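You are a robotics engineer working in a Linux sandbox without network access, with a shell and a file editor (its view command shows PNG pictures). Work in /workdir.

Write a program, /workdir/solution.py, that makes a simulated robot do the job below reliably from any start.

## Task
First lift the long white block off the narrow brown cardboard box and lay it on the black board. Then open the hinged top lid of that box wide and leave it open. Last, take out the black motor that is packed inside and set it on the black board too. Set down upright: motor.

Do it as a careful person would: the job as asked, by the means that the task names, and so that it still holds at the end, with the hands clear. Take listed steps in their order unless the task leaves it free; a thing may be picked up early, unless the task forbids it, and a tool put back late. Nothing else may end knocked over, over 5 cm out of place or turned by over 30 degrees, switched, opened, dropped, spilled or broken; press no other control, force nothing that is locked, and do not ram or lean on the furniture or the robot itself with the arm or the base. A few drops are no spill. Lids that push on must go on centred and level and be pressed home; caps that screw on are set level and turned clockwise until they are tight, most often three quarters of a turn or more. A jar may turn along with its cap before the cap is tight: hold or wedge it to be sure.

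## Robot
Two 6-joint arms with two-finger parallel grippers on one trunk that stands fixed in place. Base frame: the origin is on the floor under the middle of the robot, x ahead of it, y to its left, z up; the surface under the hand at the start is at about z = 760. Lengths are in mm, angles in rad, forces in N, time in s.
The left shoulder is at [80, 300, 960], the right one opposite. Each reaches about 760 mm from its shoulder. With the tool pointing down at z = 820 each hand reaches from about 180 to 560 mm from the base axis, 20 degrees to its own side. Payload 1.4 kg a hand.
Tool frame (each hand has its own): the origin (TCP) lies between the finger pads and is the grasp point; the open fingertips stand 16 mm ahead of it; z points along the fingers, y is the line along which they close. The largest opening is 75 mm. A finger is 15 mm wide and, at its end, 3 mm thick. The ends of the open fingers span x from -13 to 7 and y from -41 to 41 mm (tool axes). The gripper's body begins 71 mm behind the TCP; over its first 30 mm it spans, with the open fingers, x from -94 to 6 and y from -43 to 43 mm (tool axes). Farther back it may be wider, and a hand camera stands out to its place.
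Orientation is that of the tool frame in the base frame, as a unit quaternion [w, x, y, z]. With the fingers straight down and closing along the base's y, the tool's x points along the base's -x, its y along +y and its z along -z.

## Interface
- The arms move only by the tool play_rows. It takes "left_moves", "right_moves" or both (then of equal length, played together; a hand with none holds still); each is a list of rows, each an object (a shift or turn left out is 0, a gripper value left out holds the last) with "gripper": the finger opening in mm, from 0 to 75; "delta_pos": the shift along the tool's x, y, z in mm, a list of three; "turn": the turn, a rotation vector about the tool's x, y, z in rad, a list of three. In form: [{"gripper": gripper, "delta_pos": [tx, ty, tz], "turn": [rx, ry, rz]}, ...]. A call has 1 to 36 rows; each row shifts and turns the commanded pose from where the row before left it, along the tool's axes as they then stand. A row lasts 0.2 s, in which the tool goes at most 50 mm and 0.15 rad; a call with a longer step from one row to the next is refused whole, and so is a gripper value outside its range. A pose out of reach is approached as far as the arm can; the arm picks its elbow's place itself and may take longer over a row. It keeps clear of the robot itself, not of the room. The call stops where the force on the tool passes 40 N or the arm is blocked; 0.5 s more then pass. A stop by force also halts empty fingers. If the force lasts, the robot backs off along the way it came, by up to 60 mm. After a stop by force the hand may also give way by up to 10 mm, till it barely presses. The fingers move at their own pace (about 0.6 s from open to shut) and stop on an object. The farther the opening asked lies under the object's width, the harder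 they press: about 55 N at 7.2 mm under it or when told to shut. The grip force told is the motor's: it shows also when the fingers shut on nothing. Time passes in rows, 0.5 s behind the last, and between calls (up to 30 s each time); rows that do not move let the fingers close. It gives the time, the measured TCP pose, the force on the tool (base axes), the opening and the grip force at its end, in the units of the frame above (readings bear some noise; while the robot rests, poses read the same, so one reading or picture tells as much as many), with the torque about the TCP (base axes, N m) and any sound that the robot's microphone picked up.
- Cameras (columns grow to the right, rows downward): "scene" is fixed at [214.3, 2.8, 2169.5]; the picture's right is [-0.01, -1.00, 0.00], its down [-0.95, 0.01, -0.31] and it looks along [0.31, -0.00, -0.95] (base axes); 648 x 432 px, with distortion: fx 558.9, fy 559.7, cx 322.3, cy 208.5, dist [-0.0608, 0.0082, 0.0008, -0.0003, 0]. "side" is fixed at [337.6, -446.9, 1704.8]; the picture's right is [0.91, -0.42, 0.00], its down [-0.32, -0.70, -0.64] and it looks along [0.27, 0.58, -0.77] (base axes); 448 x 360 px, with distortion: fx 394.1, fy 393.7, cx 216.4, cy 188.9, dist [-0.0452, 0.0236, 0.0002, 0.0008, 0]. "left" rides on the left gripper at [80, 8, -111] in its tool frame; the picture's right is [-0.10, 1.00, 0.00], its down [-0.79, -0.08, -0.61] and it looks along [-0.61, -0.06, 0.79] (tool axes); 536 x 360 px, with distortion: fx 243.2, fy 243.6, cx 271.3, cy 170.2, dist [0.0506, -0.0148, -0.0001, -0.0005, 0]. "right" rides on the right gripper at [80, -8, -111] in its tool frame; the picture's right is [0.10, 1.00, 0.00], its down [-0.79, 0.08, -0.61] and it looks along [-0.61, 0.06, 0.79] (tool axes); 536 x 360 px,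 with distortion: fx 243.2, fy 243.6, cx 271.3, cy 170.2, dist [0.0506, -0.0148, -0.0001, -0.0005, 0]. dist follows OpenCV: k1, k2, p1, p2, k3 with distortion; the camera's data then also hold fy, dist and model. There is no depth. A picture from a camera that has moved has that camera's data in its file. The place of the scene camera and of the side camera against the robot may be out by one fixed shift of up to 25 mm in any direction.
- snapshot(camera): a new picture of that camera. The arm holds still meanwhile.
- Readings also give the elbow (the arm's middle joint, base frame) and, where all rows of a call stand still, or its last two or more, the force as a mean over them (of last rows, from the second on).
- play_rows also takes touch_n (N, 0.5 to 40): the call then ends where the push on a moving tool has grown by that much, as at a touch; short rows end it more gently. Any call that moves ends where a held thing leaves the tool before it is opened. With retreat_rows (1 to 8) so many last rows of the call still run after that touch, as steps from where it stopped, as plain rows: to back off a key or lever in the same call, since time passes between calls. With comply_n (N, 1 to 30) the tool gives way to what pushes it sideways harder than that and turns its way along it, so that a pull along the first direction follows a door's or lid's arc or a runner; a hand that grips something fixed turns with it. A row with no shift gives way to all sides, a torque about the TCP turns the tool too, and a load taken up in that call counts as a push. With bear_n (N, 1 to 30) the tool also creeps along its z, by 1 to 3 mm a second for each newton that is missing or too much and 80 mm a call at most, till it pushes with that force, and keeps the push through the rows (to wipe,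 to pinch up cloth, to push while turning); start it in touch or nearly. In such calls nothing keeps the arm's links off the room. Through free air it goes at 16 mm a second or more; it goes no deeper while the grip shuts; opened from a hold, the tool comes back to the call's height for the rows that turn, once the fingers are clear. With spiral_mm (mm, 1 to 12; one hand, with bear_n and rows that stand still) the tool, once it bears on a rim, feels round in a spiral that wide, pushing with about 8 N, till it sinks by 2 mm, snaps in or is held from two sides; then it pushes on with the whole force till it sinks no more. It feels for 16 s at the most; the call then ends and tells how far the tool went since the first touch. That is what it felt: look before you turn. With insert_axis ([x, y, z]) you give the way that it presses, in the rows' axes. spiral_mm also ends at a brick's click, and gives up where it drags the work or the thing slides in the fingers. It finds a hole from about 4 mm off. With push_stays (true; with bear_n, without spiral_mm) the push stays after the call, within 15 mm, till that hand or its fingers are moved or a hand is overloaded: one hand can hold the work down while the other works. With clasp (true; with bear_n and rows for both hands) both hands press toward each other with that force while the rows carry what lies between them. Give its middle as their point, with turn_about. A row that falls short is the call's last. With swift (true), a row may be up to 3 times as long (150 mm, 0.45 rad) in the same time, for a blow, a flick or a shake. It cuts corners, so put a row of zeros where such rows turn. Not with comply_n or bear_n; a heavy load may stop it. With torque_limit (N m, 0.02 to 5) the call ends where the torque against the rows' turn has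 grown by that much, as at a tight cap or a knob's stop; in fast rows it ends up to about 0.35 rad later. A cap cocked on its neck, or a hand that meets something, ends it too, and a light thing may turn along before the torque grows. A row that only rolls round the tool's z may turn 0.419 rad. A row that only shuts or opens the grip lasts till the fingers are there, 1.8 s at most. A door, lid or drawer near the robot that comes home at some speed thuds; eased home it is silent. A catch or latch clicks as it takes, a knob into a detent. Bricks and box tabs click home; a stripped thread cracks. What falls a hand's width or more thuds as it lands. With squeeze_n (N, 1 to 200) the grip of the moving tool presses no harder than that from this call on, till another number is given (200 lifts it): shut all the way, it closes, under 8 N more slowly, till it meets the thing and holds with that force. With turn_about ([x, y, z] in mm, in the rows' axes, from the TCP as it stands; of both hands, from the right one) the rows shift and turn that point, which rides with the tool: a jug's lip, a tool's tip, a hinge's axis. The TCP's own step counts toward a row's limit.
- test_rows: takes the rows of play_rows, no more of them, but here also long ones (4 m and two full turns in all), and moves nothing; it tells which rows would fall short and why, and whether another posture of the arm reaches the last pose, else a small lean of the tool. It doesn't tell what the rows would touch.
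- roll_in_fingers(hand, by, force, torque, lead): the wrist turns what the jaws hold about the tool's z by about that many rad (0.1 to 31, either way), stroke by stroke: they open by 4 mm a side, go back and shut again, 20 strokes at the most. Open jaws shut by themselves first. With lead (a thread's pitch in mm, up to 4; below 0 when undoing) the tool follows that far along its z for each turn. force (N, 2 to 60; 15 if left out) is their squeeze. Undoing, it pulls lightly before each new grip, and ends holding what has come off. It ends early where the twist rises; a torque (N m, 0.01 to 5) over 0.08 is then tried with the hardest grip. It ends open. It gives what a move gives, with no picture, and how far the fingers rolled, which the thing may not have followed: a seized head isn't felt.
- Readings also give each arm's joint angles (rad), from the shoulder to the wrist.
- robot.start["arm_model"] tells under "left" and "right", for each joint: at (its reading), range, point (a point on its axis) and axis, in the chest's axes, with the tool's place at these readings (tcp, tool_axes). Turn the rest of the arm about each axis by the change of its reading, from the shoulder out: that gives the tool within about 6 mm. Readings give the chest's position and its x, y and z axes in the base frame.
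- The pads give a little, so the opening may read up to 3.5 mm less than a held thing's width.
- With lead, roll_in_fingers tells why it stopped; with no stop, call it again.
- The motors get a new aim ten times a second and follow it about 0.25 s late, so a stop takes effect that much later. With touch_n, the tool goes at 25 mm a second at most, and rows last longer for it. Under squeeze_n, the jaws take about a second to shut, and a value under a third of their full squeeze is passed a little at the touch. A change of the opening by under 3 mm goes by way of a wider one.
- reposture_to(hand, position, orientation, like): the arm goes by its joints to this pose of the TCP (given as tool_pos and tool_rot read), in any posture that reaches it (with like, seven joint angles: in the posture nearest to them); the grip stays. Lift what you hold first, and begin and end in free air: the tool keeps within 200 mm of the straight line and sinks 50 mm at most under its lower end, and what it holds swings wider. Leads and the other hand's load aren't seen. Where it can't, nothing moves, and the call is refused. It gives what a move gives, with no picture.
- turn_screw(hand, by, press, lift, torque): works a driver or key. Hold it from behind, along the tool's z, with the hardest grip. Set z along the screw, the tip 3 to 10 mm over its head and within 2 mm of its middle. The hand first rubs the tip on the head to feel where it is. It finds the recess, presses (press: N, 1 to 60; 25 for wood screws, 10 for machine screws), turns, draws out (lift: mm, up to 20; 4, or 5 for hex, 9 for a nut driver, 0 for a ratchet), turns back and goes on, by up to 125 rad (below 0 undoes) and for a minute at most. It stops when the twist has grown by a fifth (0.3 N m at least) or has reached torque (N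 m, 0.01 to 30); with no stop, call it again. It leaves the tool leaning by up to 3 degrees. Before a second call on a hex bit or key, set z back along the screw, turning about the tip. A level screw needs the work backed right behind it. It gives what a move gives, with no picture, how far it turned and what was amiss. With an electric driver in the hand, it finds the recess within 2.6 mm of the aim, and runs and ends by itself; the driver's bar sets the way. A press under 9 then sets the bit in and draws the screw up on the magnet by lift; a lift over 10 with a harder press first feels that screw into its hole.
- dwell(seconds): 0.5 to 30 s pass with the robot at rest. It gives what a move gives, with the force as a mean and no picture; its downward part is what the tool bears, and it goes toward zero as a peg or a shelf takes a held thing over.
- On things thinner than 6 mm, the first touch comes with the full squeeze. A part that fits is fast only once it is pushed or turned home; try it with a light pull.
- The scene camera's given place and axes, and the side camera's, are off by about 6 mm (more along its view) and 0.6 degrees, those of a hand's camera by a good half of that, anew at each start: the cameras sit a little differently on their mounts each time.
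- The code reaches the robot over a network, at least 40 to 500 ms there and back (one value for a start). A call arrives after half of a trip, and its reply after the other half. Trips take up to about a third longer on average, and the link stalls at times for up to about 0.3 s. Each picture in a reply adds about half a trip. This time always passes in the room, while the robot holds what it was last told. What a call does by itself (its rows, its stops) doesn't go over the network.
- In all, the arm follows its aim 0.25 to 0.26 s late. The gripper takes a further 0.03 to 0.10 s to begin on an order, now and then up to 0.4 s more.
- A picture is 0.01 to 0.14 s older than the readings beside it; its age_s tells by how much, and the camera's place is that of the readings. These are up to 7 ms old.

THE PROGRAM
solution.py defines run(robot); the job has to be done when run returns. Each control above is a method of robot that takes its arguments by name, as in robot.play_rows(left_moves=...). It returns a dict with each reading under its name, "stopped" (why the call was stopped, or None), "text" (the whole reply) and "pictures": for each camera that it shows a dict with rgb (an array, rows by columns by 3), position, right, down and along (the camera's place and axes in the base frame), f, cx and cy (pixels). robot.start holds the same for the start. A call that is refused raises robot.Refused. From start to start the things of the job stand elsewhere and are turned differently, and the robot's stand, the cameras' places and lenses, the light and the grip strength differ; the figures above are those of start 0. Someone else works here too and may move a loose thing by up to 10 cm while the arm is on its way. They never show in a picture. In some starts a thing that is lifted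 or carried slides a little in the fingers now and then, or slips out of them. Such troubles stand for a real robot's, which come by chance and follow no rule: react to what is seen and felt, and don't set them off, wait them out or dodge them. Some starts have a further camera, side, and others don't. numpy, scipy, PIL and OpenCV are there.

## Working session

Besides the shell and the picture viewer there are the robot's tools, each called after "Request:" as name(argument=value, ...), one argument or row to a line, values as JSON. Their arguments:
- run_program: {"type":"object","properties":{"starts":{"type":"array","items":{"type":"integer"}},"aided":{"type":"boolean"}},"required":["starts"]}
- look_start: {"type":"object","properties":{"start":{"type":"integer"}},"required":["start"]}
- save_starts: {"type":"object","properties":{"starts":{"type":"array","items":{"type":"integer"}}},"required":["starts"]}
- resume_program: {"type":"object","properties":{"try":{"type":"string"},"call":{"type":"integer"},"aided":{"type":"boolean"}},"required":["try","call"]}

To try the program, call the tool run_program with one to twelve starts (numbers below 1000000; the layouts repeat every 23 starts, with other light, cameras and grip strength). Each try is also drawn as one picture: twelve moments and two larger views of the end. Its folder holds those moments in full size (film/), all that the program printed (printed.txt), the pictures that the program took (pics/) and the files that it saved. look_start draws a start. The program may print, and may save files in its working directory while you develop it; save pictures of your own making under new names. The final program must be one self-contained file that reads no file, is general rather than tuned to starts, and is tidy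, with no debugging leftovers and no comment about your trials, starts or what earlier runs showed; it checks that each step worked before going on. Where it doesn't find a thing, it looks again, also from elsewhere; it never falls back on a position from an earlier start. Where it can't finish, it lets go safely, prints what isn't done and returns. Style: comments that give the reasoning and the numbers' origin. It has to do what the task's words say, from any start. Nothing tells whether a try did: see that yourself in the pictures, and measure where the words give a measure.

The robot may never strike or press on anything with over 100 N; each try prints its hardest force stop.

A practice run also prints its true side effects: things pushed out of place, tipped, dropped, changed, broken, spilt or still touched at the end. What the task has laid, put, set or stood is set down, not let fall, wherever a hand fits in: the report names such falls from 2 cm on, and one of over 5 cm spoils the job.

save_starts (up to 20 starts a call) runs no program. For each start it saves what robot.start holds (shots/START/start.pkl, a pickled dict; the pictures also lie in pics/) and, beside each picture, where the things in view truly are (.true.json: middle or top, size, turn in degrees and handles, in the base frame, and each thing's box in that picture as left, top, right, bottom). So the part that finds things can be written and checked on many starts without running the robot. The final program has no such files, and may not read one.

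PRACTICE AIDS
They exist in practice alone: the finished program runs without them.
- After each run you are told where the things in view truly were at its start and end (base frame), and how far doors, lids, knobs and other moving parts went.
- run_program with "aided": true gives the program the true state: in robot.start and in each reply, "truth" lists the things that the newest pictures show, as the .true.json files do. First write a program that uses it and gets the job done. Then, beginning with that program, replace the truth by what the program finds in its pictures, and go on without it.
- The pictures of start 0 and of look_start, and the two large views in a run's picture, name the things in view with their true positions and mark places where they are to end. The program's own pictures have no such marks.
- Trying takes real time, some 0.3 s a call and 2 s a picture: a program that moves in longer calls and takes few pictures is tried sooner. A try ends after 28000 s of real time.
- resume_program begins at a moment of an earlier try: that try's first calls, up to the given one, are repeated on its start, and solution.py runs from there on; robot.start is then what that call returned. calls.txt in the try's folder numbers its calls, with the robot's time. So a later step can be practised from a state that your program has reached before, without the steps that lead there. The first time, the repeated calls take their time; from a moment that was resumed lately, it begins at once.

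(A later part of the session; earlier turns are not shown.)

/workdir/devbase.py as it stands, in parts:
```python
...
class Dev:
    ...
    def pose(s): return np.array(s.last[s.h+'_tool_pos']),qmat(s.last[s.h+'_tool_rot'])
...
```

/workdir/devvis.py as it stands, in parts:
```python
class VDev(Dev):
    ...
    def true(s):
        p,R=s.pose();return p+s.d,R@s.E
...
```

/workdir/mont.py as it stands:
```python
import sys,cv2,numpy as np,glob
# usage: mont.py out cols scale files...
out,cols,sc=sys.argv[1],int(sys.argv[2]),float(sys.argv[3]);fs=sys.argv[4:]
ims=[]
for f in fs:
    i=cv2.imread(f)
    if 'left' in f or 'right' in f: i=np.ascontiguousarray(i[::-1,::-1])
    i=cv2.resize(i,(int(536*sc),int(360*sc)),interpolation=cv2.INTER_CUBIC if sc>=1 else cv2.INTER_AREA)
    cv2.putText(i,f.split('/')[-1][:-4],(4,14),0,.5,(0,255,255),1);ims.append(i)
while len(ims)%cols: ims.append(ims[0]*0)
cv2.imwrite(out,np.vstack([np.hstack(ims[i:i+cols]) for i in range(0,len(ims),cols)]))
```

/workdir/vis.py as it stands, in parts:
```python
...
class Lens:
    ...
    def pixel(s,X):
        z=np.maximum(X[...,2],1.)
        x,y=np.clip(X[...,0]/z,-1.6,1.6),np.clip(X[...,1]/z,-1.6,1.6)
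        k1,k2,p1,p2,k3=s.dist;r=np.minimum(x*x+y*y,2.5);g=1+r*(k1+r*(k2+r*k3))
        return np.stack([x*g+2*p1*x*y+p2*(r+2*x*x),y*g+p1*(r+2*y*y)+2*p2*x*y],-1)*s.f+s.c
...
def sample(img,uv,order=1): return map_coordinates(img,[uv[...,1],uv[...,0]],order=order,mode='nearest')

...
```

View /workdir/v/b.png

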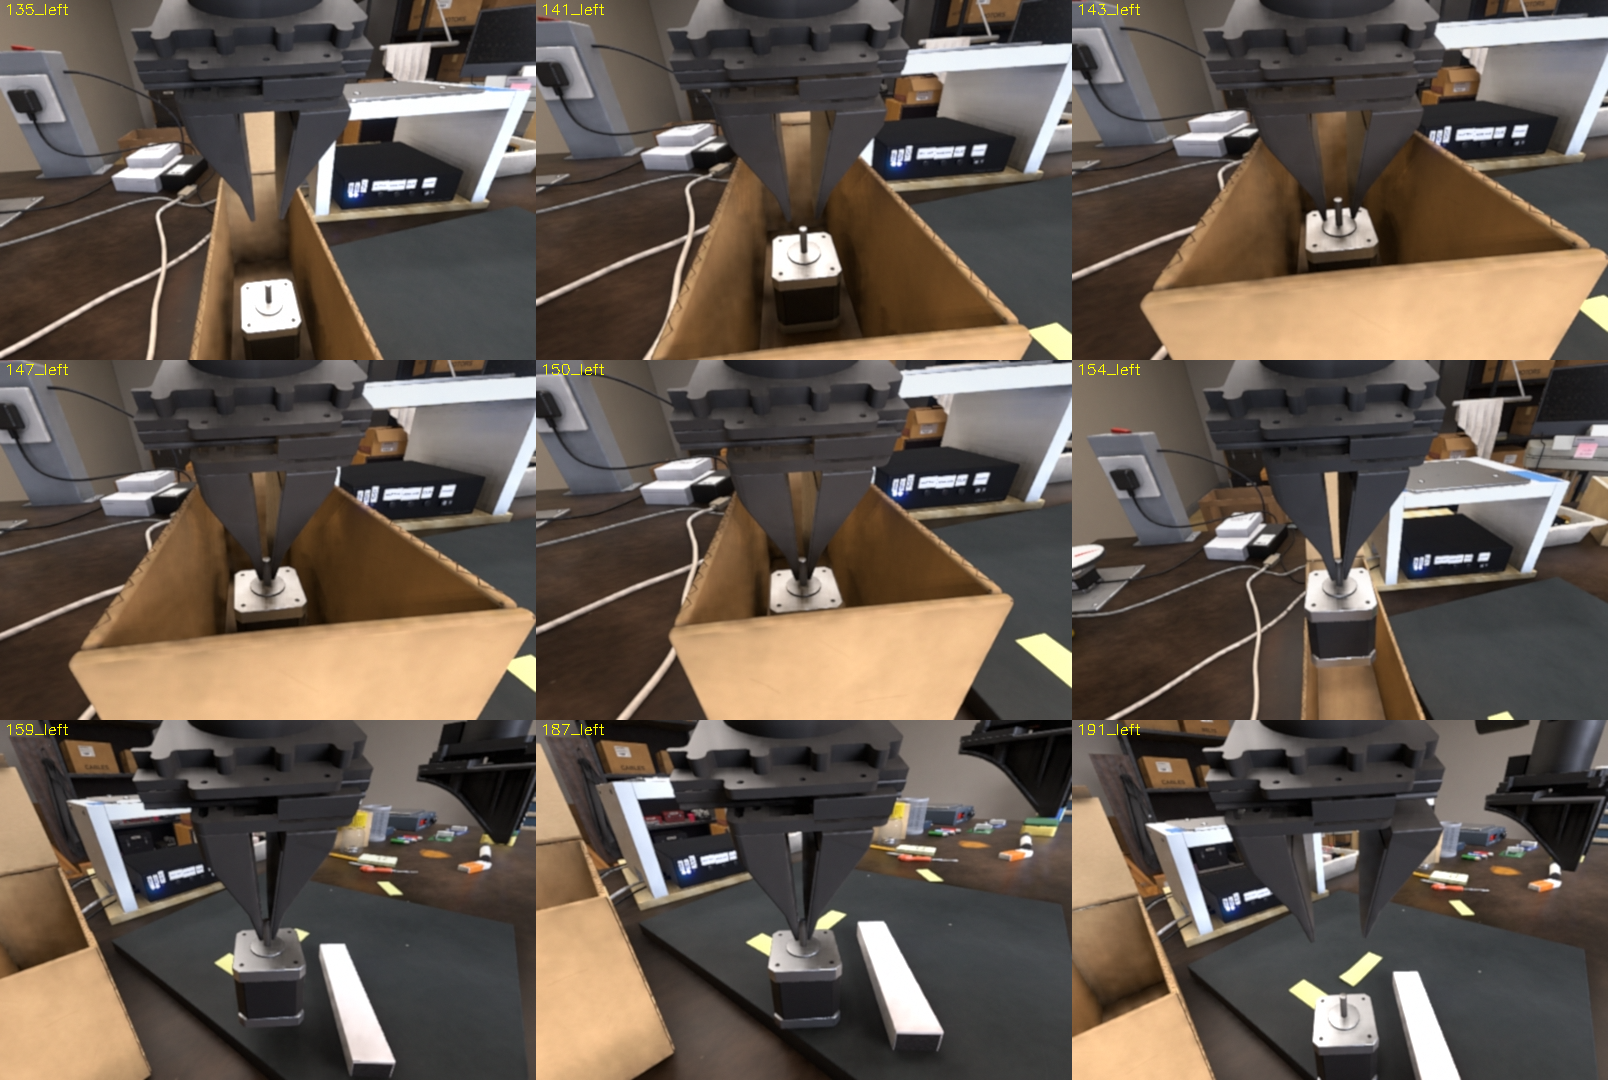

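```bash
cd /workdir
cat > data.py <<'E'
import pickle,json,glob,numpy as np
def start(n):
    s=pickle.load(open(f'shots/{n}/start.pkl','rb'));return s
def truth(n,cam='scene'):
    T={}
    for c in ('scene','side','left','right'):
        try:
            for t in json.load(open(f'shots/{n}/pics/000_{c}.true.json'))['things']: T.setdefault(t['name'],t)
        except FileNotFoundError: pass
    return T
def blockpose(t):
    c=np.array(t['corners']);e=[c[1]-c[0],c[2]-c[1]];d=max(e,key=np.linalg.norm)
    return np.r_[t['centre'][:2],(np.degrees(np.arctan2(d[1],d[0]))+90)%180-90]
E
cat > t3.py <<'E'
from data import *
from vis import *
np.set_printoptions(precision=0,suppress=True,linewidth=200)
for n in range(40):
    s=start(n);T=truth(n);out=[]
    for cam in ('scene','side'):
        p=s['pictures'].get(cam)
        if p is None: continue
        L=Lens(p);R=np.array([p['right'],p['down'],p['along']]).T
        def col(P):
            u=L.pixel((np.array(P,float)-p['position'])@R);
            return np.median([[sample(L.rgb[...,k],u+[a,b]) for k in range(3)] for a in (-3,0,3) for b in (-3,0,3)],axis=(0,2))
        b=T['cardboard box']['centre'];bo=T['black board']['centre']
        out+= [col([[b[0]+x,b[1],875] for x in (-85,-70,80)]),col([[bo[0]+x,bo[1]+y,777] for x in (-80,0,80) for y in (-80,80)]),col([[380,y,760] for y in (130,170,200)])]
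    print(n,*out)
E
python3 t3.py
```

```text
0 [249. 207. 148.] [66. 69. 70.] [57. 47. 42.] [209. 164. 115.] [60. 62. 61.] [35. 24. 16.]
1 [255. 235. 175.] [74. 75. 74.] [64. 53. 45.] [255. 254. 197.] [78. 78. 77.] [38. 31. 25.]
2 [240. 207. 155.] [62. 61. 61.] [49. 36. 29.] [241. 204. 154.] [59. 58. 57.] [49. 34. 25.]
3 [175. 149. 114.] [63. 65. 62.] [52. 39. 28.] [233. 210. 156.] [56. 62. 62.] [39. 30. 22.]
4 [254. 234. 188.] [66. 75. 79.] [55. 48. 44.] [251. 243. 206.] [64. 75. 80.] [45. 37. 30.]
5 [241. 207. 154.] [60. 63. 62.] [48. 36. 28.] [236. 213. 163.] [59. 62. 62.] [46. 34. 25.]
6 [222. 186. 135.] [56. 58. 56.] [46. 33. 25.] [248. 219. 164.] [62. 66. 65.] [48. 34. 24.]
7 [222. 198. 157.] [61. 65. 67.] [43. 36. 32.] [247. 224. 175.] [61. 66. 67.] [254. 254. 254.]
8 [243. 206. 158.] [62. 64. 65.] [45. 33. 26.] [234. 210. 171.] [51. 54. 59.] [106. 104. 112.]
9 [255. 254. 254.] [78. 78. 77.] [49. 37. 29.] [254. 247. 225.] [80. 78. 76.] [47. 33. 25.]
10 [243. 203. 150.] [63. 64. 62.] [49. 40. 33.] [228. 197. 147.] [58. 59. 58.] [29. 24. 22.]
11 [254. 226. 167.] [71. 71. 66.] [59. 45. 34.] [222. 189. 149.] [68. 68. 62.] [45. 31. 20.]
12 [255. 255. 194.] [82. 84. 84.] [57. 43. 34.] [242. 239. 193.] [76. 78. 76.] [42. 33. 24.]
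13 [201. 167. 123.] [51. 53. 54.] [39. 29. 24.] [238. 209. 165.] [59. 63. 66.] [45. 34. 27.]
14 [235. 200. 157.] [59. 61. 61.] [51. 39. 31.] [232. 200. 152.] [59. 60. 61.] [44. 31. 22.]
15 [249. 227. 183.] [69. 71. 74.] [49. 40. 35.] [220. 186. 148.] [62. 65. 67.] [50. 37. 29.]
16 [255. 252. 193.] [75. 81. 80.] [70. 58. 44.] [241. 212. 161.] [64. 67. 66.] [51. 37. 27.]
17 [235. 207. 156.] [66. 67. 65.] [51. 41. 34.] [235. 207. 155.] [61. 62. 61.] [41. 29. 20.]
18 [255. 237. 178.] [78. 77. 74.] [70. 52. 40.] [254. 249. 196.] [69. 79. 83.] [58. 48. 38.]
19 [229. 199. 148.] [57. 62. 62.] [46. 37. 30.] [250. 216. 164.] [66. 67. 67.] [61. 47. 38.]
20 [228. 185. 134.] [57. 57. 55.] [36. 25. 17.] [223. 203. 158.] [58. 62. 62.] [43. 32. 23.]
21 [254. 219. 163.] [75. 71. 67.] [60. 46. 37.] [255. 247. 194.] [78. 75. 71.] [41. 34. 29.]
22 [236. 197. 148.] [62. 62. 63.] [46. 36. 31.] [253. 217. 166.] [63. 65. 67.] [44. 31. 23.]
23 [203. 179. 141.] [53. 59. 61.] [40. 34. 30.] [229. 201. 159.] [70. 77. 81.] [39. 36. 34.]
24 [216. 186. 139.] [55. 55. 53.] [47. 34. 26.] [234. 199. 156.] [64. 63. 61.] [44. 30. 21.]
25 [241. 198. 142.] [55. 55. 54.] [44. 32. 24.] [255. 233. 177.] [74. 73. 71.] [53. 40. 31.]
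26 [232. 209. 164.] [57. 62. 64.] [37. 30. 26.] [219. 195. 158.] [56. 61. 63.] [47. 41. 39.]
27 [198. 168. 127.] [53. 56. 57.] [40. 32. 27.] [255. 233. 180.] [68. 71. 73.] [53. 39. 32.]
28 [252. 214. 162.] [67. 68. 68.] [51. 38. 30.] [244. 212. 167.] [60. 65. 66.] [45. 34. 26.]
29 [171. 151. 119.] [52. 57. 59.] [42. 38. 34.] [254. 221. 165.] [66. 67. 66.] [35. 30. 26.]
30 [187. 166. 117.] [57. 58. 56.] [34. 25. 19.] [250. 221. 166.] [64. 68. 64.] [37. 26. 19.]
31 [222. 187. 139.] [53. 56. 56.] [34. 26. 21.] [210. 182. 140.] [53. 55. 56.] [38. 28. 22.]
32 [234. 187. 127.] [64. 65. 63.] [49. 33. 22.] [253. 229. 170.] [70. 71. 67.] [63. 42. 27.]
33 [253. 218. 168.] [67. 71. 73.] [65. 56. 51.] [211. 191. 153.] [61. 71. 75.] [44. 36. 28.]
34 [200. 176. 136.] [48. 54. 56.] [38. 30. 23.] [224. 195. 154.] [55. 59. 61.] [86. 85. 83.]
35 [254. 238. 178.] [68. 73. 75.] [45. 36. 30.] [253. 220. 166.] [63. 64. 64.] [51. 38. 28.]
36 [233. 191. 131.] [71. 71. 67.] [57. 41. 30.] [254. 222. 162.] [79. 80. 76.] [67. 49. 35.]
37 [242. 223. 172.] [58. 66. 68.] [45. 37. 31.] [247. 218. 165.] [61. 66. 66.] [41. 31. 24.]
38 [247. 207. 156.] [72. 74. 75.] [57. 42. 34.] [239. 195. 144.] [59. 60. 60.] [49. 34. 24.]
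39 [233. 199. 150.] [58. 62. 63.] [47. 37. 30.] [244. 223. 171.] [61. 68. 69.] [25. 22. 19.]
```

```bash
cd /workdir; python3 - <<'E'
import pickle,cv2,numpy as np
rows=[]
for s in (0,3,5,8):
    r=[]
    for k in (4,5,7,8):
        import glob
        f=glob.glob(f'runs/006_start{s}/snap{k:02d}*')[0]
        a,l=pickle.load(open(f,'rb'));r.append(cv2.resize(a['pictures']['left']['rgb'][::-1,::-1,::-1],None,fx=.8,fy=.8,interpolation=cv2.INTER_AREA))
        if s==0: print(k,l['left_tool_pos'],l['left_tool_rot'])
    rows.append(np.hstack(r))
cv2.imwrite('v/a.png',np.vstack(rows))
E
```

```text
4 [479.8, 162.7, 1010.8] [0.137, -0.002, 0.991, 0.0]
5 [518.9, 154.7, 963.9] [0.171, 0.0, 0.985, -0.005]
7 [503.0, 163.9, 922.3] [0.222, -0.003, 0.975, 0.003]
8 [456.9, 60.7, 1001.3] [0.134, 0.235, 0.962, -0.025]
```

View /workdir/v/a.png

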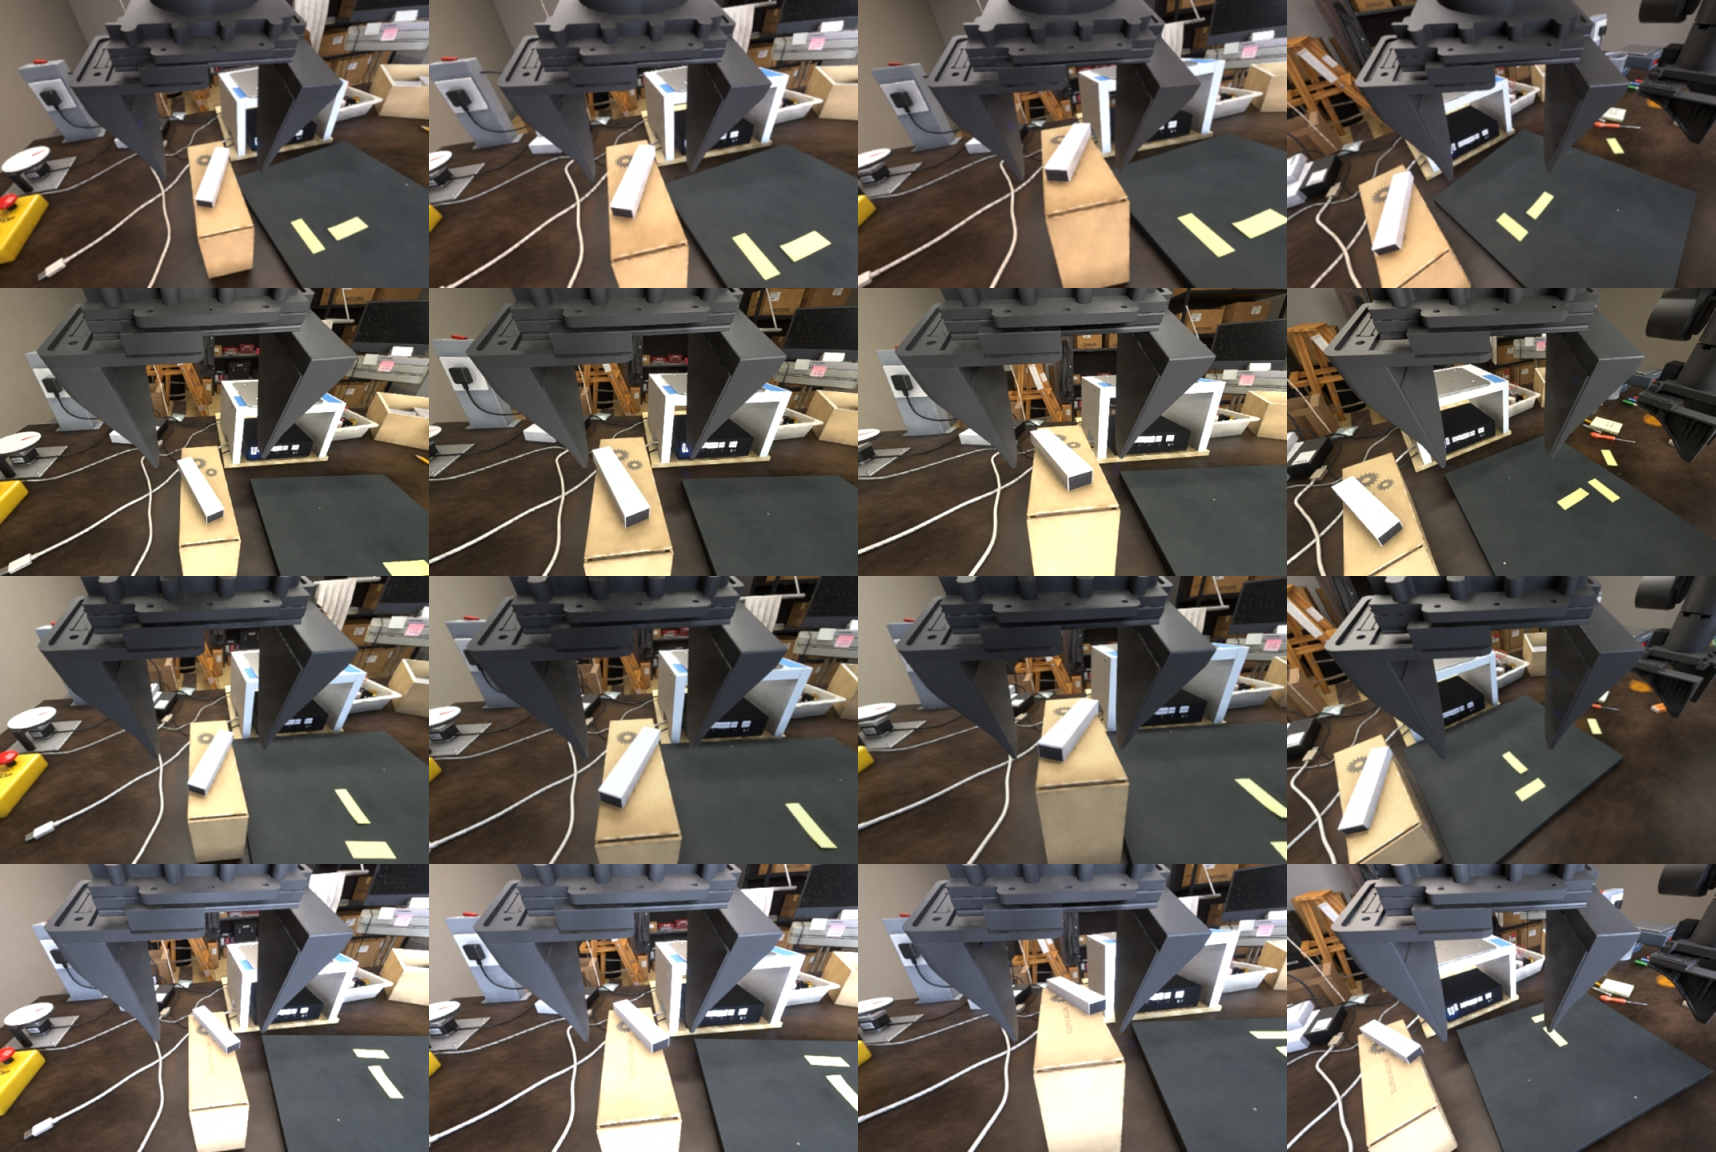

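```bash
cd /workdir; python3 mont.py v/a.png 3 1 $(for i in 9 12 4; do ls shots/$i/pics/*scene.png shots/$i/pics/*side.png shots/$i/pics/*left.png; done)
```

```text
(no output)
```

View /workdir/v/a.png

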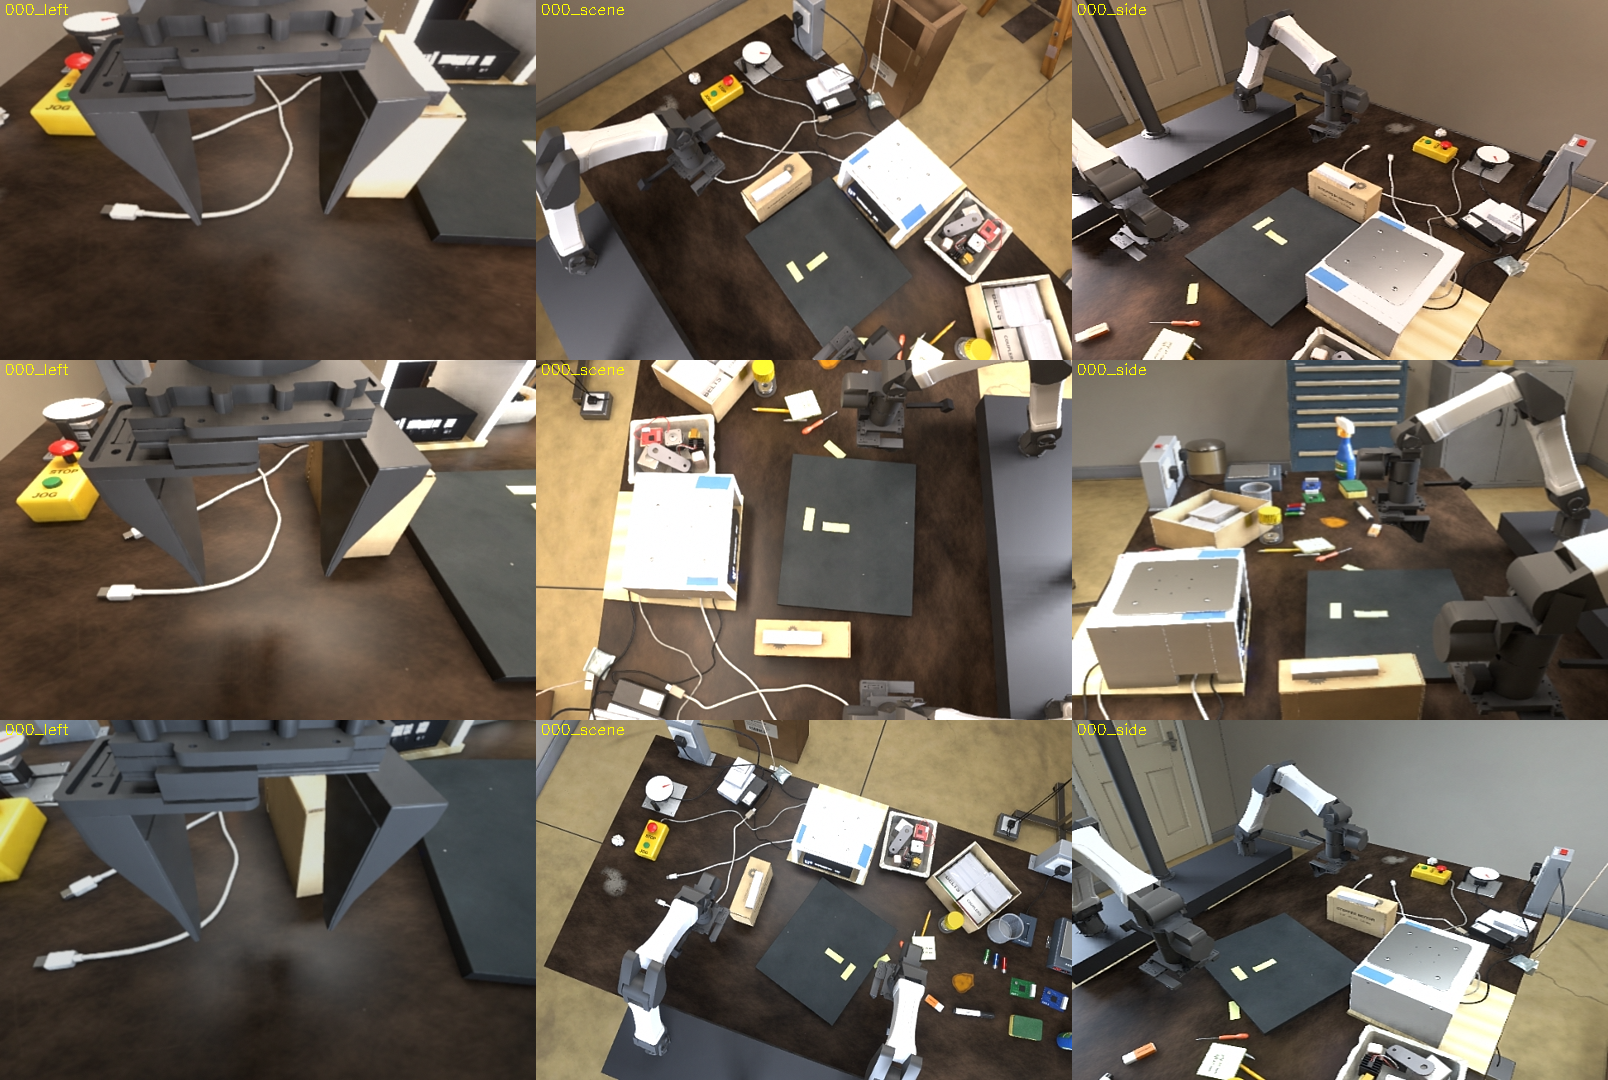

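```bash
cd /workdir; python3 - <<'E'
import pickle,cv2,numpy as np,glob
r=[]
fs=sorted(glob.glob('runs/008_start0/snap*'))[-3:]+sorted(glob.glob('runs/010_start0/snap*'))
for f in fs:
    a,l=pickle.load(open(f,'rb'));i=cv2.resize(a['pictures']['left']['rgb'][::-1,::-1,::-1],None,fx=.8,fy=.8,interpolation=cv2.INTER_AREA)
    cv2.putText(i,f[5:],(4,14),0,.5,(0,255,255),1);r.append(i)
    print(f,l['left_tool_pos'],l['left_tool_rot'],[t['now'] for t in a.get('truth',[]) if 'lid' in t['name']])
while len(r)%4:r.append(r[0]*0)
cv2.imwrite('v/a.png',np.vstack([np.hstack(r[i:i+4]) for i in range(0,len(r),4)]))
E
```

```text
runs/008_start0/snap04.pkl [511.8, 158.9, 897.8] [0.192, -0.039, 0.98, -0.033] [1.8]
runs/008_start0/snap05.pkl [512.0, 158.6, 900.5] [0.191, -0.039, 0.98, -0.032] [2.6]
runs/008_start0/snap06.pkl [512.3, 158.6, 905.4] [0.191, -0.039, 0.98, -0.032] [4.2]Traceback (most recent call last):
  File "<stdin>", line 7, in <module>
KeyError: 'now'
```

View /workdir/v/a.png

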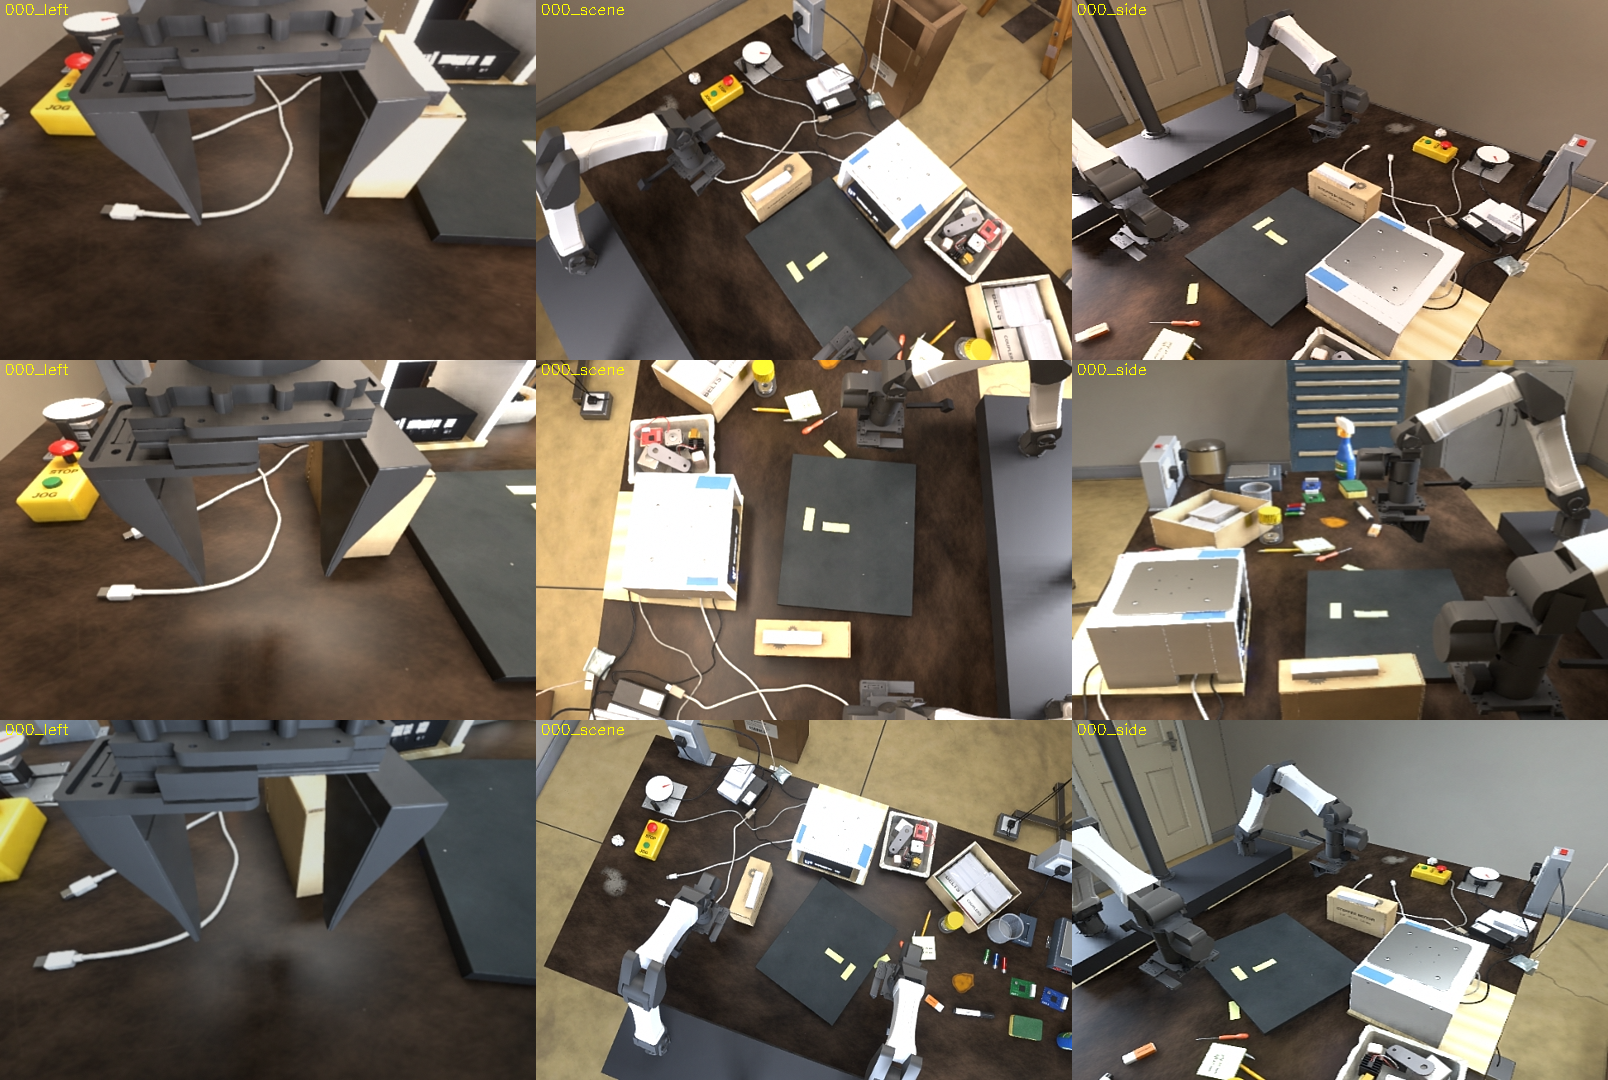

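```bash
cd /workdir; python3 - <<'E'
import pickle,cv2,numpy as np,glob
r=[]
fs=sorted(glob.glob('runs/008_start0/snap*'))[-4:]+sorted(glob.glob('runs/010_start0/snap*'))
for f in fs:
    a,l=pickle.load(open(f,'rb'));i=cv2.resize(a['pictures']['left']['rgb'][::-1,::-1,::-1],None,fx=.7,fy=.7,interpolation=cv2.INTER_AREA)
    cv2.putText(i,f[5:],(4,14),0,.5,(0,255,255),1);r.append(i)
    print(f,l['left_tool_pos'],[t['now'] for t in a.get('truth',[]) if 'box lid' in t['name']])
while len(r)%4:r.append(r[0]*0)
cv2.imwrite('v/a.png',np.vstack([np.hstack(r[i:i+4]) for i in range(0,len(r),4)]))
E
```

```text
runs/008_start0/snap03.pkl [512.4, 158.4, 892.4] [0.1]
runs/008_start0/snap04.pkl [511.8, 158.9, 897.8] [1.8]
runs/008_start0/snap05.pkl [512.0, 158.6, 900.5] [2.6]
runs/008_start0/snap06.pkl [512.3, 158.6, 905.4] [4.2]
runs/010_start0/snap00.pkl [489.1, 157.6, 1005.4] [31.8]
runs/010_start0/snap01.pkl [458.3, 156.3, 949.5] [31.8]
runs/010_start0/snap02.pkl [514.8, 158.6, 938.6] [31.8]
runs/010_start0/snap03.pkl [709.7, 158.1, 1022.3] [108.8]
runs/010_start0/snap04.pkl [763.3, 158.2, 950.5] [150.0]
runs/010_start0/snap05.pkl [617.0, 159.1, 1006.6] [150.0]
runs/010_start0/snap06.pkl [521.3, 157.2, 993.9] [150.0]
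runs/010_start0/snap07.pkl [563.0, 158.0, 940.1] [150.0]
runs/010_start0/snap08.pkl [591.6, 154.7, 916.4] [150.0]
```

View /workdir/v/a.png

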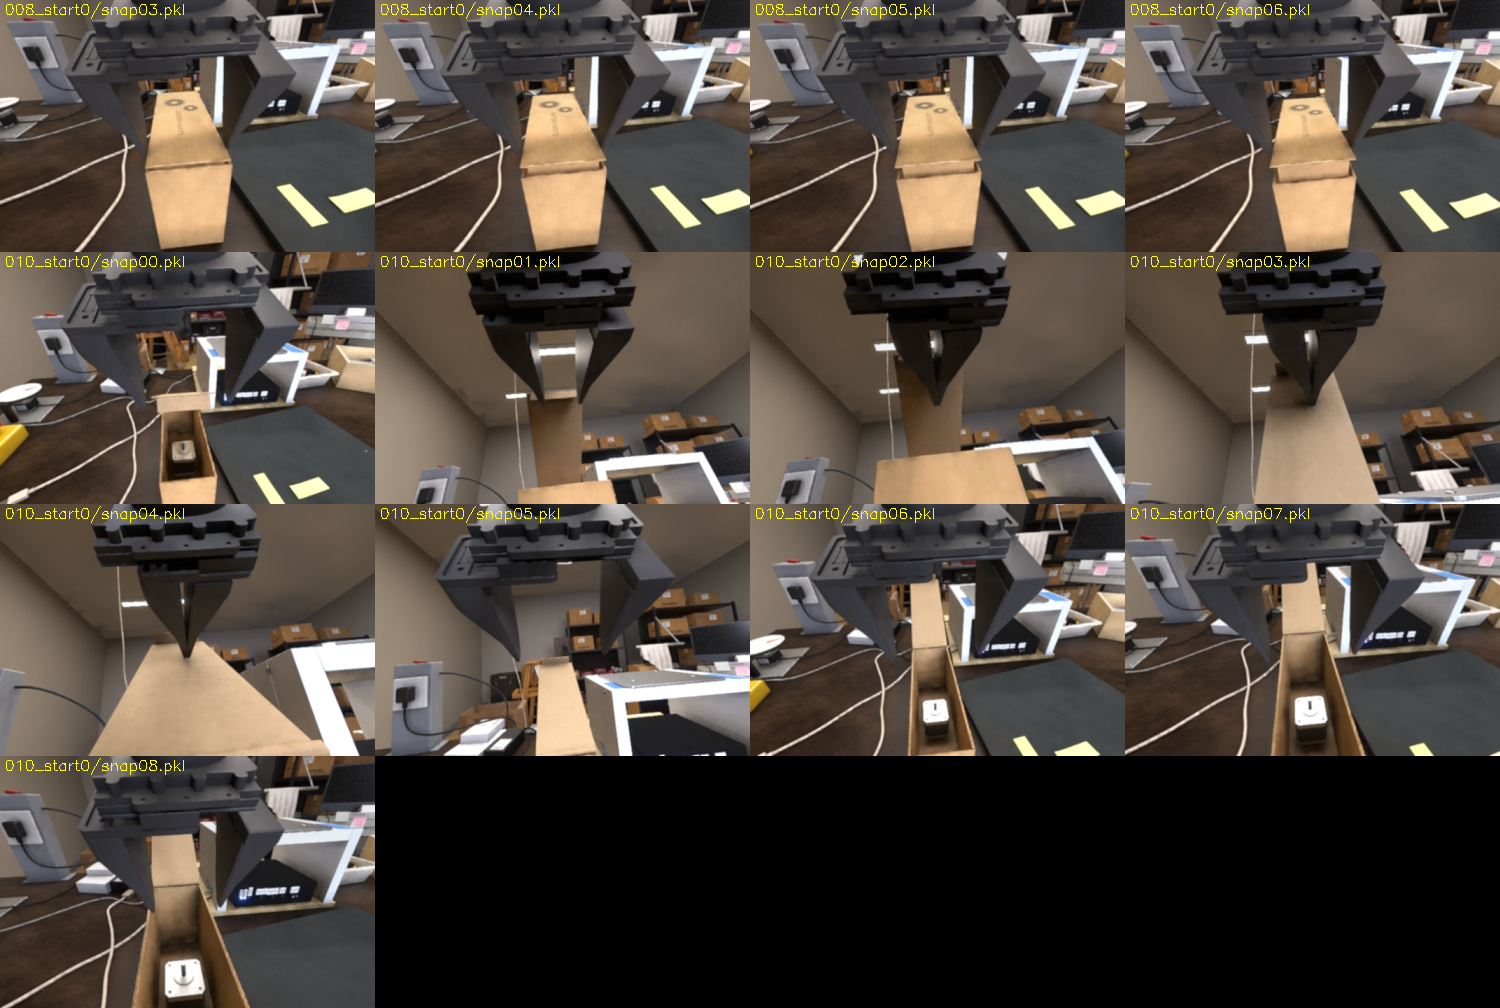

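```bash
cd /workdir; cat > p0_head.py <<'E'
"""Block off the box and on to the board, lid wide open, motor out and on to the board.

The left arm does all of it. The fixed camera tells roughly where box and board are. The hand
camera then fits the outline of each thing just before it is touched, because the arm's readings
are some millimetres and degrees out while lid and shaft leave only two or three millimetres.

Lengths are in mm and angles in degrees. The pose of a thing is (x, y, z of its foot, yaw), in
the base frame as the arm reads it.
"""
from collections import namedtuple

import cv2
import numpy as np
from scipy.ndimage import map_coordinates
from scipy.optimize import least_squares
from scipy.spatial import cKDTree
from scipy.spatial.transform import Rotation

# Sizes of the things (length, width, height).
BOX = (196, 71, 113)            # walls only; the lid is hinged at the far end
CARD = 2                        # thickness of the lid
FLAP = 14                       # tuck flap under the lid's free end
BLOCK = (118, 24, 16)
BOARD = (378, 312, 17)
MOTOR = (42, 42, 47)            # body only
BOSS, SHAFT = 2, 20             # how far these stand out of the motor's bright plate
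BOX_FLOOR = 3
TABLE = 760                     # from the robot's data; the hand camera corrects it

TIP = np.array([6.5, 0, 16])    # the point of the wedge-shaped fingers, in the tool frame
WIDE = 75                       # largest opening
UP = np.array([0, 0, 1.0])


class Unfinished(Exception):
    """A step can't be completed."""


def turn(axis, angle):
    return Rotation.from_euler(axis, angle, degrees=True).as_matrix()


def at(pose, points):
    """Points of a thing's own frame in the base frame."""
    return pose[:3] + np.asarray(points, float) @ turn('z', pose[3]).T


def within(pose, points):
    """Points of the base frame in a thing's own frame."""
    return (np.asarray(points, float) - pose[:3]) @ turn('z', pose[3])


def wrap(angle, period):
    return (angle + period / 2) % period - period / 2


def ramp(value, low, high):
    return np.clip((value - low) / (high - low), 0, 1)


E
cat > p1_vision.py <<'E'
# ---------------------------------------------------------------------------- pictures

class View:
    """A picture and the pose of its camera. A correction of its tilt turns it about pivot."""

    def __init__(self, picture, place, axes, pivot=None):
        self.rgb = picture['rgb'].astype(np.float32)
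        self.focal = np.array([picture['f'], picture.get('fy', picture['f'])])
        self.centre = np.array([picture['cx'], picture['cy']])
        self.dist = picture.get('dist', np.zeros(5))
        self.place, self.axes = place, axes
        self.pivot = place if pivot is None else pivot
        self.clear = np.zeros(self.rgb.shape[:2], np.uint8)
        self.clear[3:-3, 3:-3] = 1

    def pixel(self, points):
        local = (points - self.place) @ self.axes
        # The limits keep points far outside the picture from folding back into it.
        depth = np.maximum(local[..., 2], 1)
        x, y = (np.clip(local[..., i] / depth, -1.6, 1.6) for i in (0, 1))
        k1, k2, p1, p2, k3 = self.dist
        r = np.minimum(x * x + y * y, 2.5)
        gain = 1 + r * (k1 + r * (k2 + r * k3))
        bent = [x * gain + 2 * p1 * x * y + p2 * (r + 2 * x * x),
                y * gain + 2 * p2 * x * y + p1 * (r + 2 * y * y)]
        return np.stack(bent, -1) * self.focal + self.centre

    def hide(self, corners, margin=4):
        """Leave out what a convex body with these corners covers."""
        hull = cv2.convexHull(np.int32(self.pixel(corners)))
        cv2.fillConvexPoly(self.clear, hull, 0)
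        cv2.polylines(self.clear, [hull], True, 0, 2 * margin)

    def shows(self, pixels):
        return sample(self.clear, pixels, 0) > 0


def sample(image, pixels, order=1):
    return map_coordinates(image, [pixels[..., 1], pixels[..., 0]], order=order, mode='nearest')


# Each material gives two maps. The first says from 0 to 1 how likely a pixel is of it and guides
# the search; the second is linear in the colours, so that an edge lies where it changes fastest.
# Typical colours: card (240, 205, 155), table (50, 38, 30), board (62, 65, 65), white is neutral.

def card(rgb):
    r, g, b = rgb.transpose(2, 0, 1)
    return ramp(g, 70, 110) * (0.5 + 0.5 * ramp(r - b, 15, 40)), (r + g) / 2 - 0.2 * b


def white(rgb):
    r, g, b = rgb.transpose(2, 0, 1)
    return ramp(b / (r + 1), 0.72, 0.94) * ramp(b, 85, 125), b - 0.6 * r


def slate(rgb):
    r, g, b = cv2.GaussianBlur(rgb, (0, 0), 1).transpose(2, 0, 1)
    likely = ramp((g + b - 2 * r) / (2 * g + 1), -0.3, 0.25) * ramp(g, 28, 45) * ramp(g, 140, 110)
    return likely, 100 * likely


# An edge runs from a to b and has the thing on the side opposite to out. With the normals of its
# two faces given, it counts only where it is part of the silhouette. A slit is a thin dark line.
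Edge = namedtuple('Edge', 'a b out count faces slit', defaults=((UP, -UP), False))


class Outline:
    """Points along the edges of a thing, in its own frame, and what the thing is made of."""

    def __init__(self, material, edges):
        self.material = material
        self.edge = np.repeat(np.arange(len(edges)), [e.count for e in edges])
        a, b, self.out, _, self.faces, slit = (np.array(v, float)[self.edge] for v in zip(*edges))
        self.slit = slit > 0
        # The last 4 % at either end are left out, as corners are rounded.
        share = np.concatenate([(np.arange(e.count) + 0.5) / e.count for e in edges])
        self.points = a + (b - a) * (0.04 + 0.92 * share)[:, None]
        self.along = (b - a) / np.linalg.norm(b - a, axis=1, keepdims=True)


def top_edges(size, counts, corner=0):
    """The four edges of a cuboid's top."""
    x, y, z = size[0] / 2, size[1] / 2, size[2]
    edges = []
    for s in (1, -1):
        edges.append(Edge((corner - x, s * y, z), (x - corner, s * y, z), (0, s, 0), counts[0]))
        edges.append(Edge((s * x, corner - y, z), (s * x, y - corner, z), (s, 0, 0), counts[1]))
    return edges


def silhouette_edges(size, spacing):
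    """The twelve edges of a cuboid."""
    half, edges = np.diag(size) / 2, []
    for i in range(3):
        j, k = (i + 1) % 3, (i + 2) % 3
        for s, t in ((1, 1), (1, -1), (-1, 1), (-1, -1)):
            middle = half[2] + s * half[j] + t * half[k]
            faces = s * np.eye(3)[j], t * np.eye(3)[k]
            edges.append(Edge(middle - half[i], middle + half[i], sum(faces),
                              round(size[i] / spacing), faces))
    return edges


def on_lid(angle, radius, side=0.0, under=0.0):
    """A point of the lid, in the box's frame; radius counts from the hinge."""
    hinge = np.array([BOX[0] / 2, 0, BOX[2] + CARD / 2])
    return hinge + turn('y', angle) @ [-radius, side, -under]


# A slit shows between the front wall and the shut lid, 2.5 mm behind the wall's outer face.
LID_LENGTH = BOX[0] - 2.5
SLIT = Edge(on_lid(0, LID_LENGTH, -32, 0.5), on_lid(0, LID_LENGTH, 32, 0.5), (-1, 0, 0), 14,
            slit=True)
SHUT_BOX = Outline(card, silhouette_edges((*BOX[:2], BOX[2] + CARD), 8) + [SLIT])
# With the lid up, the top of the far wall no longer stands against the background.
OPEN_BOX = Outline(card, [e for e in silhouette_edges(BOX, 8) if tuple(e.out) != (1, 0, 1)])
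BOARD_TOP = Outline(slate, top_edges(BOARD, (24, 20)))
BLOCK_TOP = Outline(white, top_edges(BLOCK, (16, 6)))
MOTOR_TOP = Outline(white, top_edges(MOTOR, (10, 10), corner=5))


def project(view, outline, state):
    """Pixels of an outline's points, their outward normals and which of them can be seen.

    A state is a pose and two more angles that correct the view's tilt; many may be given at once.
    """
    tilt = Rotation.from_rotvec(np.radians(state[..., [4, 5, 3]]) * [1, 1, 0]).as_matrix()
    axes = tilt @ turn('z', state[..., 3:4])
    origin = view.pivot + np.einsum('...ij,...j->...i', tilt, state[..., :3] - view.pivot)
    pixels, ahead, outside = (
        view.pixel(origin[..., None, :] + (outline.points + shift) @ axes.swapaxes(-1, -2))
        for shift in (0, outline.along, outline.out))
    normals = (ahead - pixels)[..., ::-1] * [-1, 1]
    normals *= np.sign(((outside - pixels) * normals).sum(-1, keepdims=True))
    normals /= np.linalg.norm(normals, axis=-1, keepdims=True) + 1e-9
    eye = np.einsum('...i,...ij->...j', view.place - origin, axes)[..., None, :] - outline.points
    facing = np.einsum('...ni,nki->...nk', eye, outline.faces) > 0
    return pixels, normals, facing[..., 0] != facing[..., 1]


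def slopes(view, outline, state, scale):
    """How many pixels each point moves across its edge when a value changes by its scale."""
    pixels, normals, _ = project(view, outline, state + np.vstack([0 * scale, np.diag(scale) / 100]))
    return ((pixels[1:] - pixels[0]) * normals[0]).sum(-1).T * 100


def search(view, outline, guess, spread, spans, count=3000):
    """The state within guess +- spread whose outline best parts the material from the rest.

    The best of many drawn states are varied round by round, each time by about as many pixels as
    that round's span, over which the contrast across the edges is taken.
    """
    likely = outline.material(view.rgb)[0]
    random = np.random.default_rng(0)
    states = guess + random.uniform(-1, 1, (count, 6)) * spread
    for span in spans:
        soft = cv2.GaussianBlur(likely, (0, 0), span / 2.5)
        scores = []
        for part in np.array_split(states, len(states) // 500):
            pixels, normals, rim = project(view, outline, part)
            rim &= ~outline.slit
            inner, outer = (sample(soft, pixels + s * span * normals, 0) for s in (-1, 1))
            # A hidden point speaks neither for a state nor against it.
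            contrast = np.where(view.shows(pixels), inner - outer, 0.1)
            scores.append((contrast * rim).sum(1) / rim.sum(1))
        best = states[np.argsort(-np.concatenate(scores))[:40]]
        moves = slopes(view, outline, best[0], spread) / span
        scatter = np.linalg.inv(4 * moves.T @ moves / len(moves) + 8 * np.eye(6))
        varied = best[random.integers(0, len(best), 1000)]
        varied = varied + random.multivariate_normal(np.zeros(6), scatter, 1000) * spread
        states = np.vstack([best, np.clip(varied, guess - spread, guess + spread)])
    return best[0]


def find_edges(image, pixels, normals, slit, reach):
    """How far along each normal the clearest edge lies, within reach pixels, and its contrast."""
    offsets = np.arange(-reach - 3, reach + 3.01, 0.25)
    lines = pixels[:, None] + normals[:, None] * offsets[:, None]
    across = normals[:, None, ::-1] * [-1, 1]
    profile = sum(sample(image, lines + k * across) for k in (-1.5, 0, 1.5)) / 3
    step = profile[:, 8:-16] - profile[:, 16:-8]
    dip = np.minimum(profile[:, :-24], profile[:, 24:]) - profile[:, 12:-12]
    contrast, offsets = np.where(slit[:, None], dip, step), offsets[12:-12]
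    peak = (contrast * (1 - 0.4 * (offsets / reach) ** 2)).argmax(1)
    top = contrast[np.arange(len(peak)), peak]
    weight = np.maximum(contrast - 0.6 * top[:, None], 0)
    weight *= np.abs(offsets - offsets[peak, None]) <= 1.5
    return weight @ offsets / (weight.sum(1) + 1e-9), top


# found tells for each point whether it lies on an edge, seen whether it is in view at all.
class Fit(namedtuple('Fit', 'pose tilt found seen')):
    def share(self):
        """The share of the outline that was found; a few points in view prove little."""
        return self.found.sum() / max(self.seen.sum(), 20)


def refine(view, outline, state, guess, spread, reaches, slack=1.2):
    """Draw the outline on to the picture's edges. guess +- spread holds what they leave open."""
    image = outline.material(view.rgb)[1]
    for reach in reaches:
        pixels, normals, rim = project(view, outline, state)
        gaps, contrast = find_edges(image, pixels, normals, outline.slit, reach)
        seen = rim & view.shows(pixels)
        # A contrast of 9 is about three times the cameras' grain.
        clear = seen & (contrast > 9) & view.shows(pixels + normals * gaps[:, None])
        moves = slopes(view, outline, state, spread)
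        # Reweighted least squares: points far from the others' verdict lose their say.
        width, step = max(0.6, reach / 4), np.zeros(6)
        for loose in (8, 4, 2, 1, 1, 1):
            weight = clear / (1 + ((gaps - moves @ step) / (loose * width)) ** 2) / width ** 2
            step = np.linalg.solve(moves.T * weight @ moves + 2 * np.eye(6),
                                   moves.T @ (weight * gaps) + 2 * (guess - state) / spread)
        state = state + step * spread
    return Fit(state[:4], state[4:], clear & (np.abs(gaps - moves @ step) < slack), seen)


def locate(view, outline, pose, spread, spans=(), count=3000, slack=1.2):
    """Fit an outline near a pose; spread is for x, y, z, yaw and tilt. With spans, search first."""
    guess, spread = np.r_[pose, 0, 0], np.r_[spread, spread[-1]].astype(float)
    if not spans:
        return refine(view, outline, guess, guess, spread, (14, 8, 5, 3, 2, 2), slack)
    state = search(view, outline, guess, spread, spans, count)
    return refine(view, outline, state, guess, spread, (5, 4, 3, 2, 2), slack)


E
cat > t4.py <<'E'
from data import *
import time,sys
exec(open('p0_head.py').read()+open('p1_vision.py').read())
np.set_printoptions(precision=0,suppress=True,linewidth=200)
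for cam in sys.argv[1:]:
  for n in range(40):
    s=start(n);T=truth(n);p=s['pictures'][cam]
    v=View(p,np.array(p['position']),np.array([p['right'],p['down'],p['along']]).T)
    t0=time.time()
    f=locate(v,SHUT_BOX,[540,200,TABLE,0],(200,250,.1,90,.01),(6,5,4,3,2),5000)
    g=locate(v,BOARD_TOP,[500,0,TABLE,0],(200,300,.1,90,.01),(12,10,8,6,4,3),3000,slack=2)
    b=T['cardboard box'];o=T['black board']
    print(n,cam,f.pose[:2]-b['centre'][:2],'%.1f %.2f'%(f.pose[3],f.share()),g.pose[:2]-o['centre'][:2],'%.1f %.2f %d'%(wrap(g.pose[3]-o['yaw'],180),g.share(),g.seen.sum()),'%.1fs'%(time.time()-t0))
E
python3 t4.py scene
```

```text
Traceback (most recent call last):
  File "/workdir/t4.py", line 10, in <module>
    f=locate(v,SHUT_BOX,[540,200,TABLE,0],(200,250,.1,90,.01),(6,5,4,3,2),5000)
  File "<string>", line 284, in locate
  File "<string>", line 263, in refine
  File "<string>", line 238, in find_edges
ValueError: operands could not be broadcast together with shapes (1,1,202,2) (65,1) 
```

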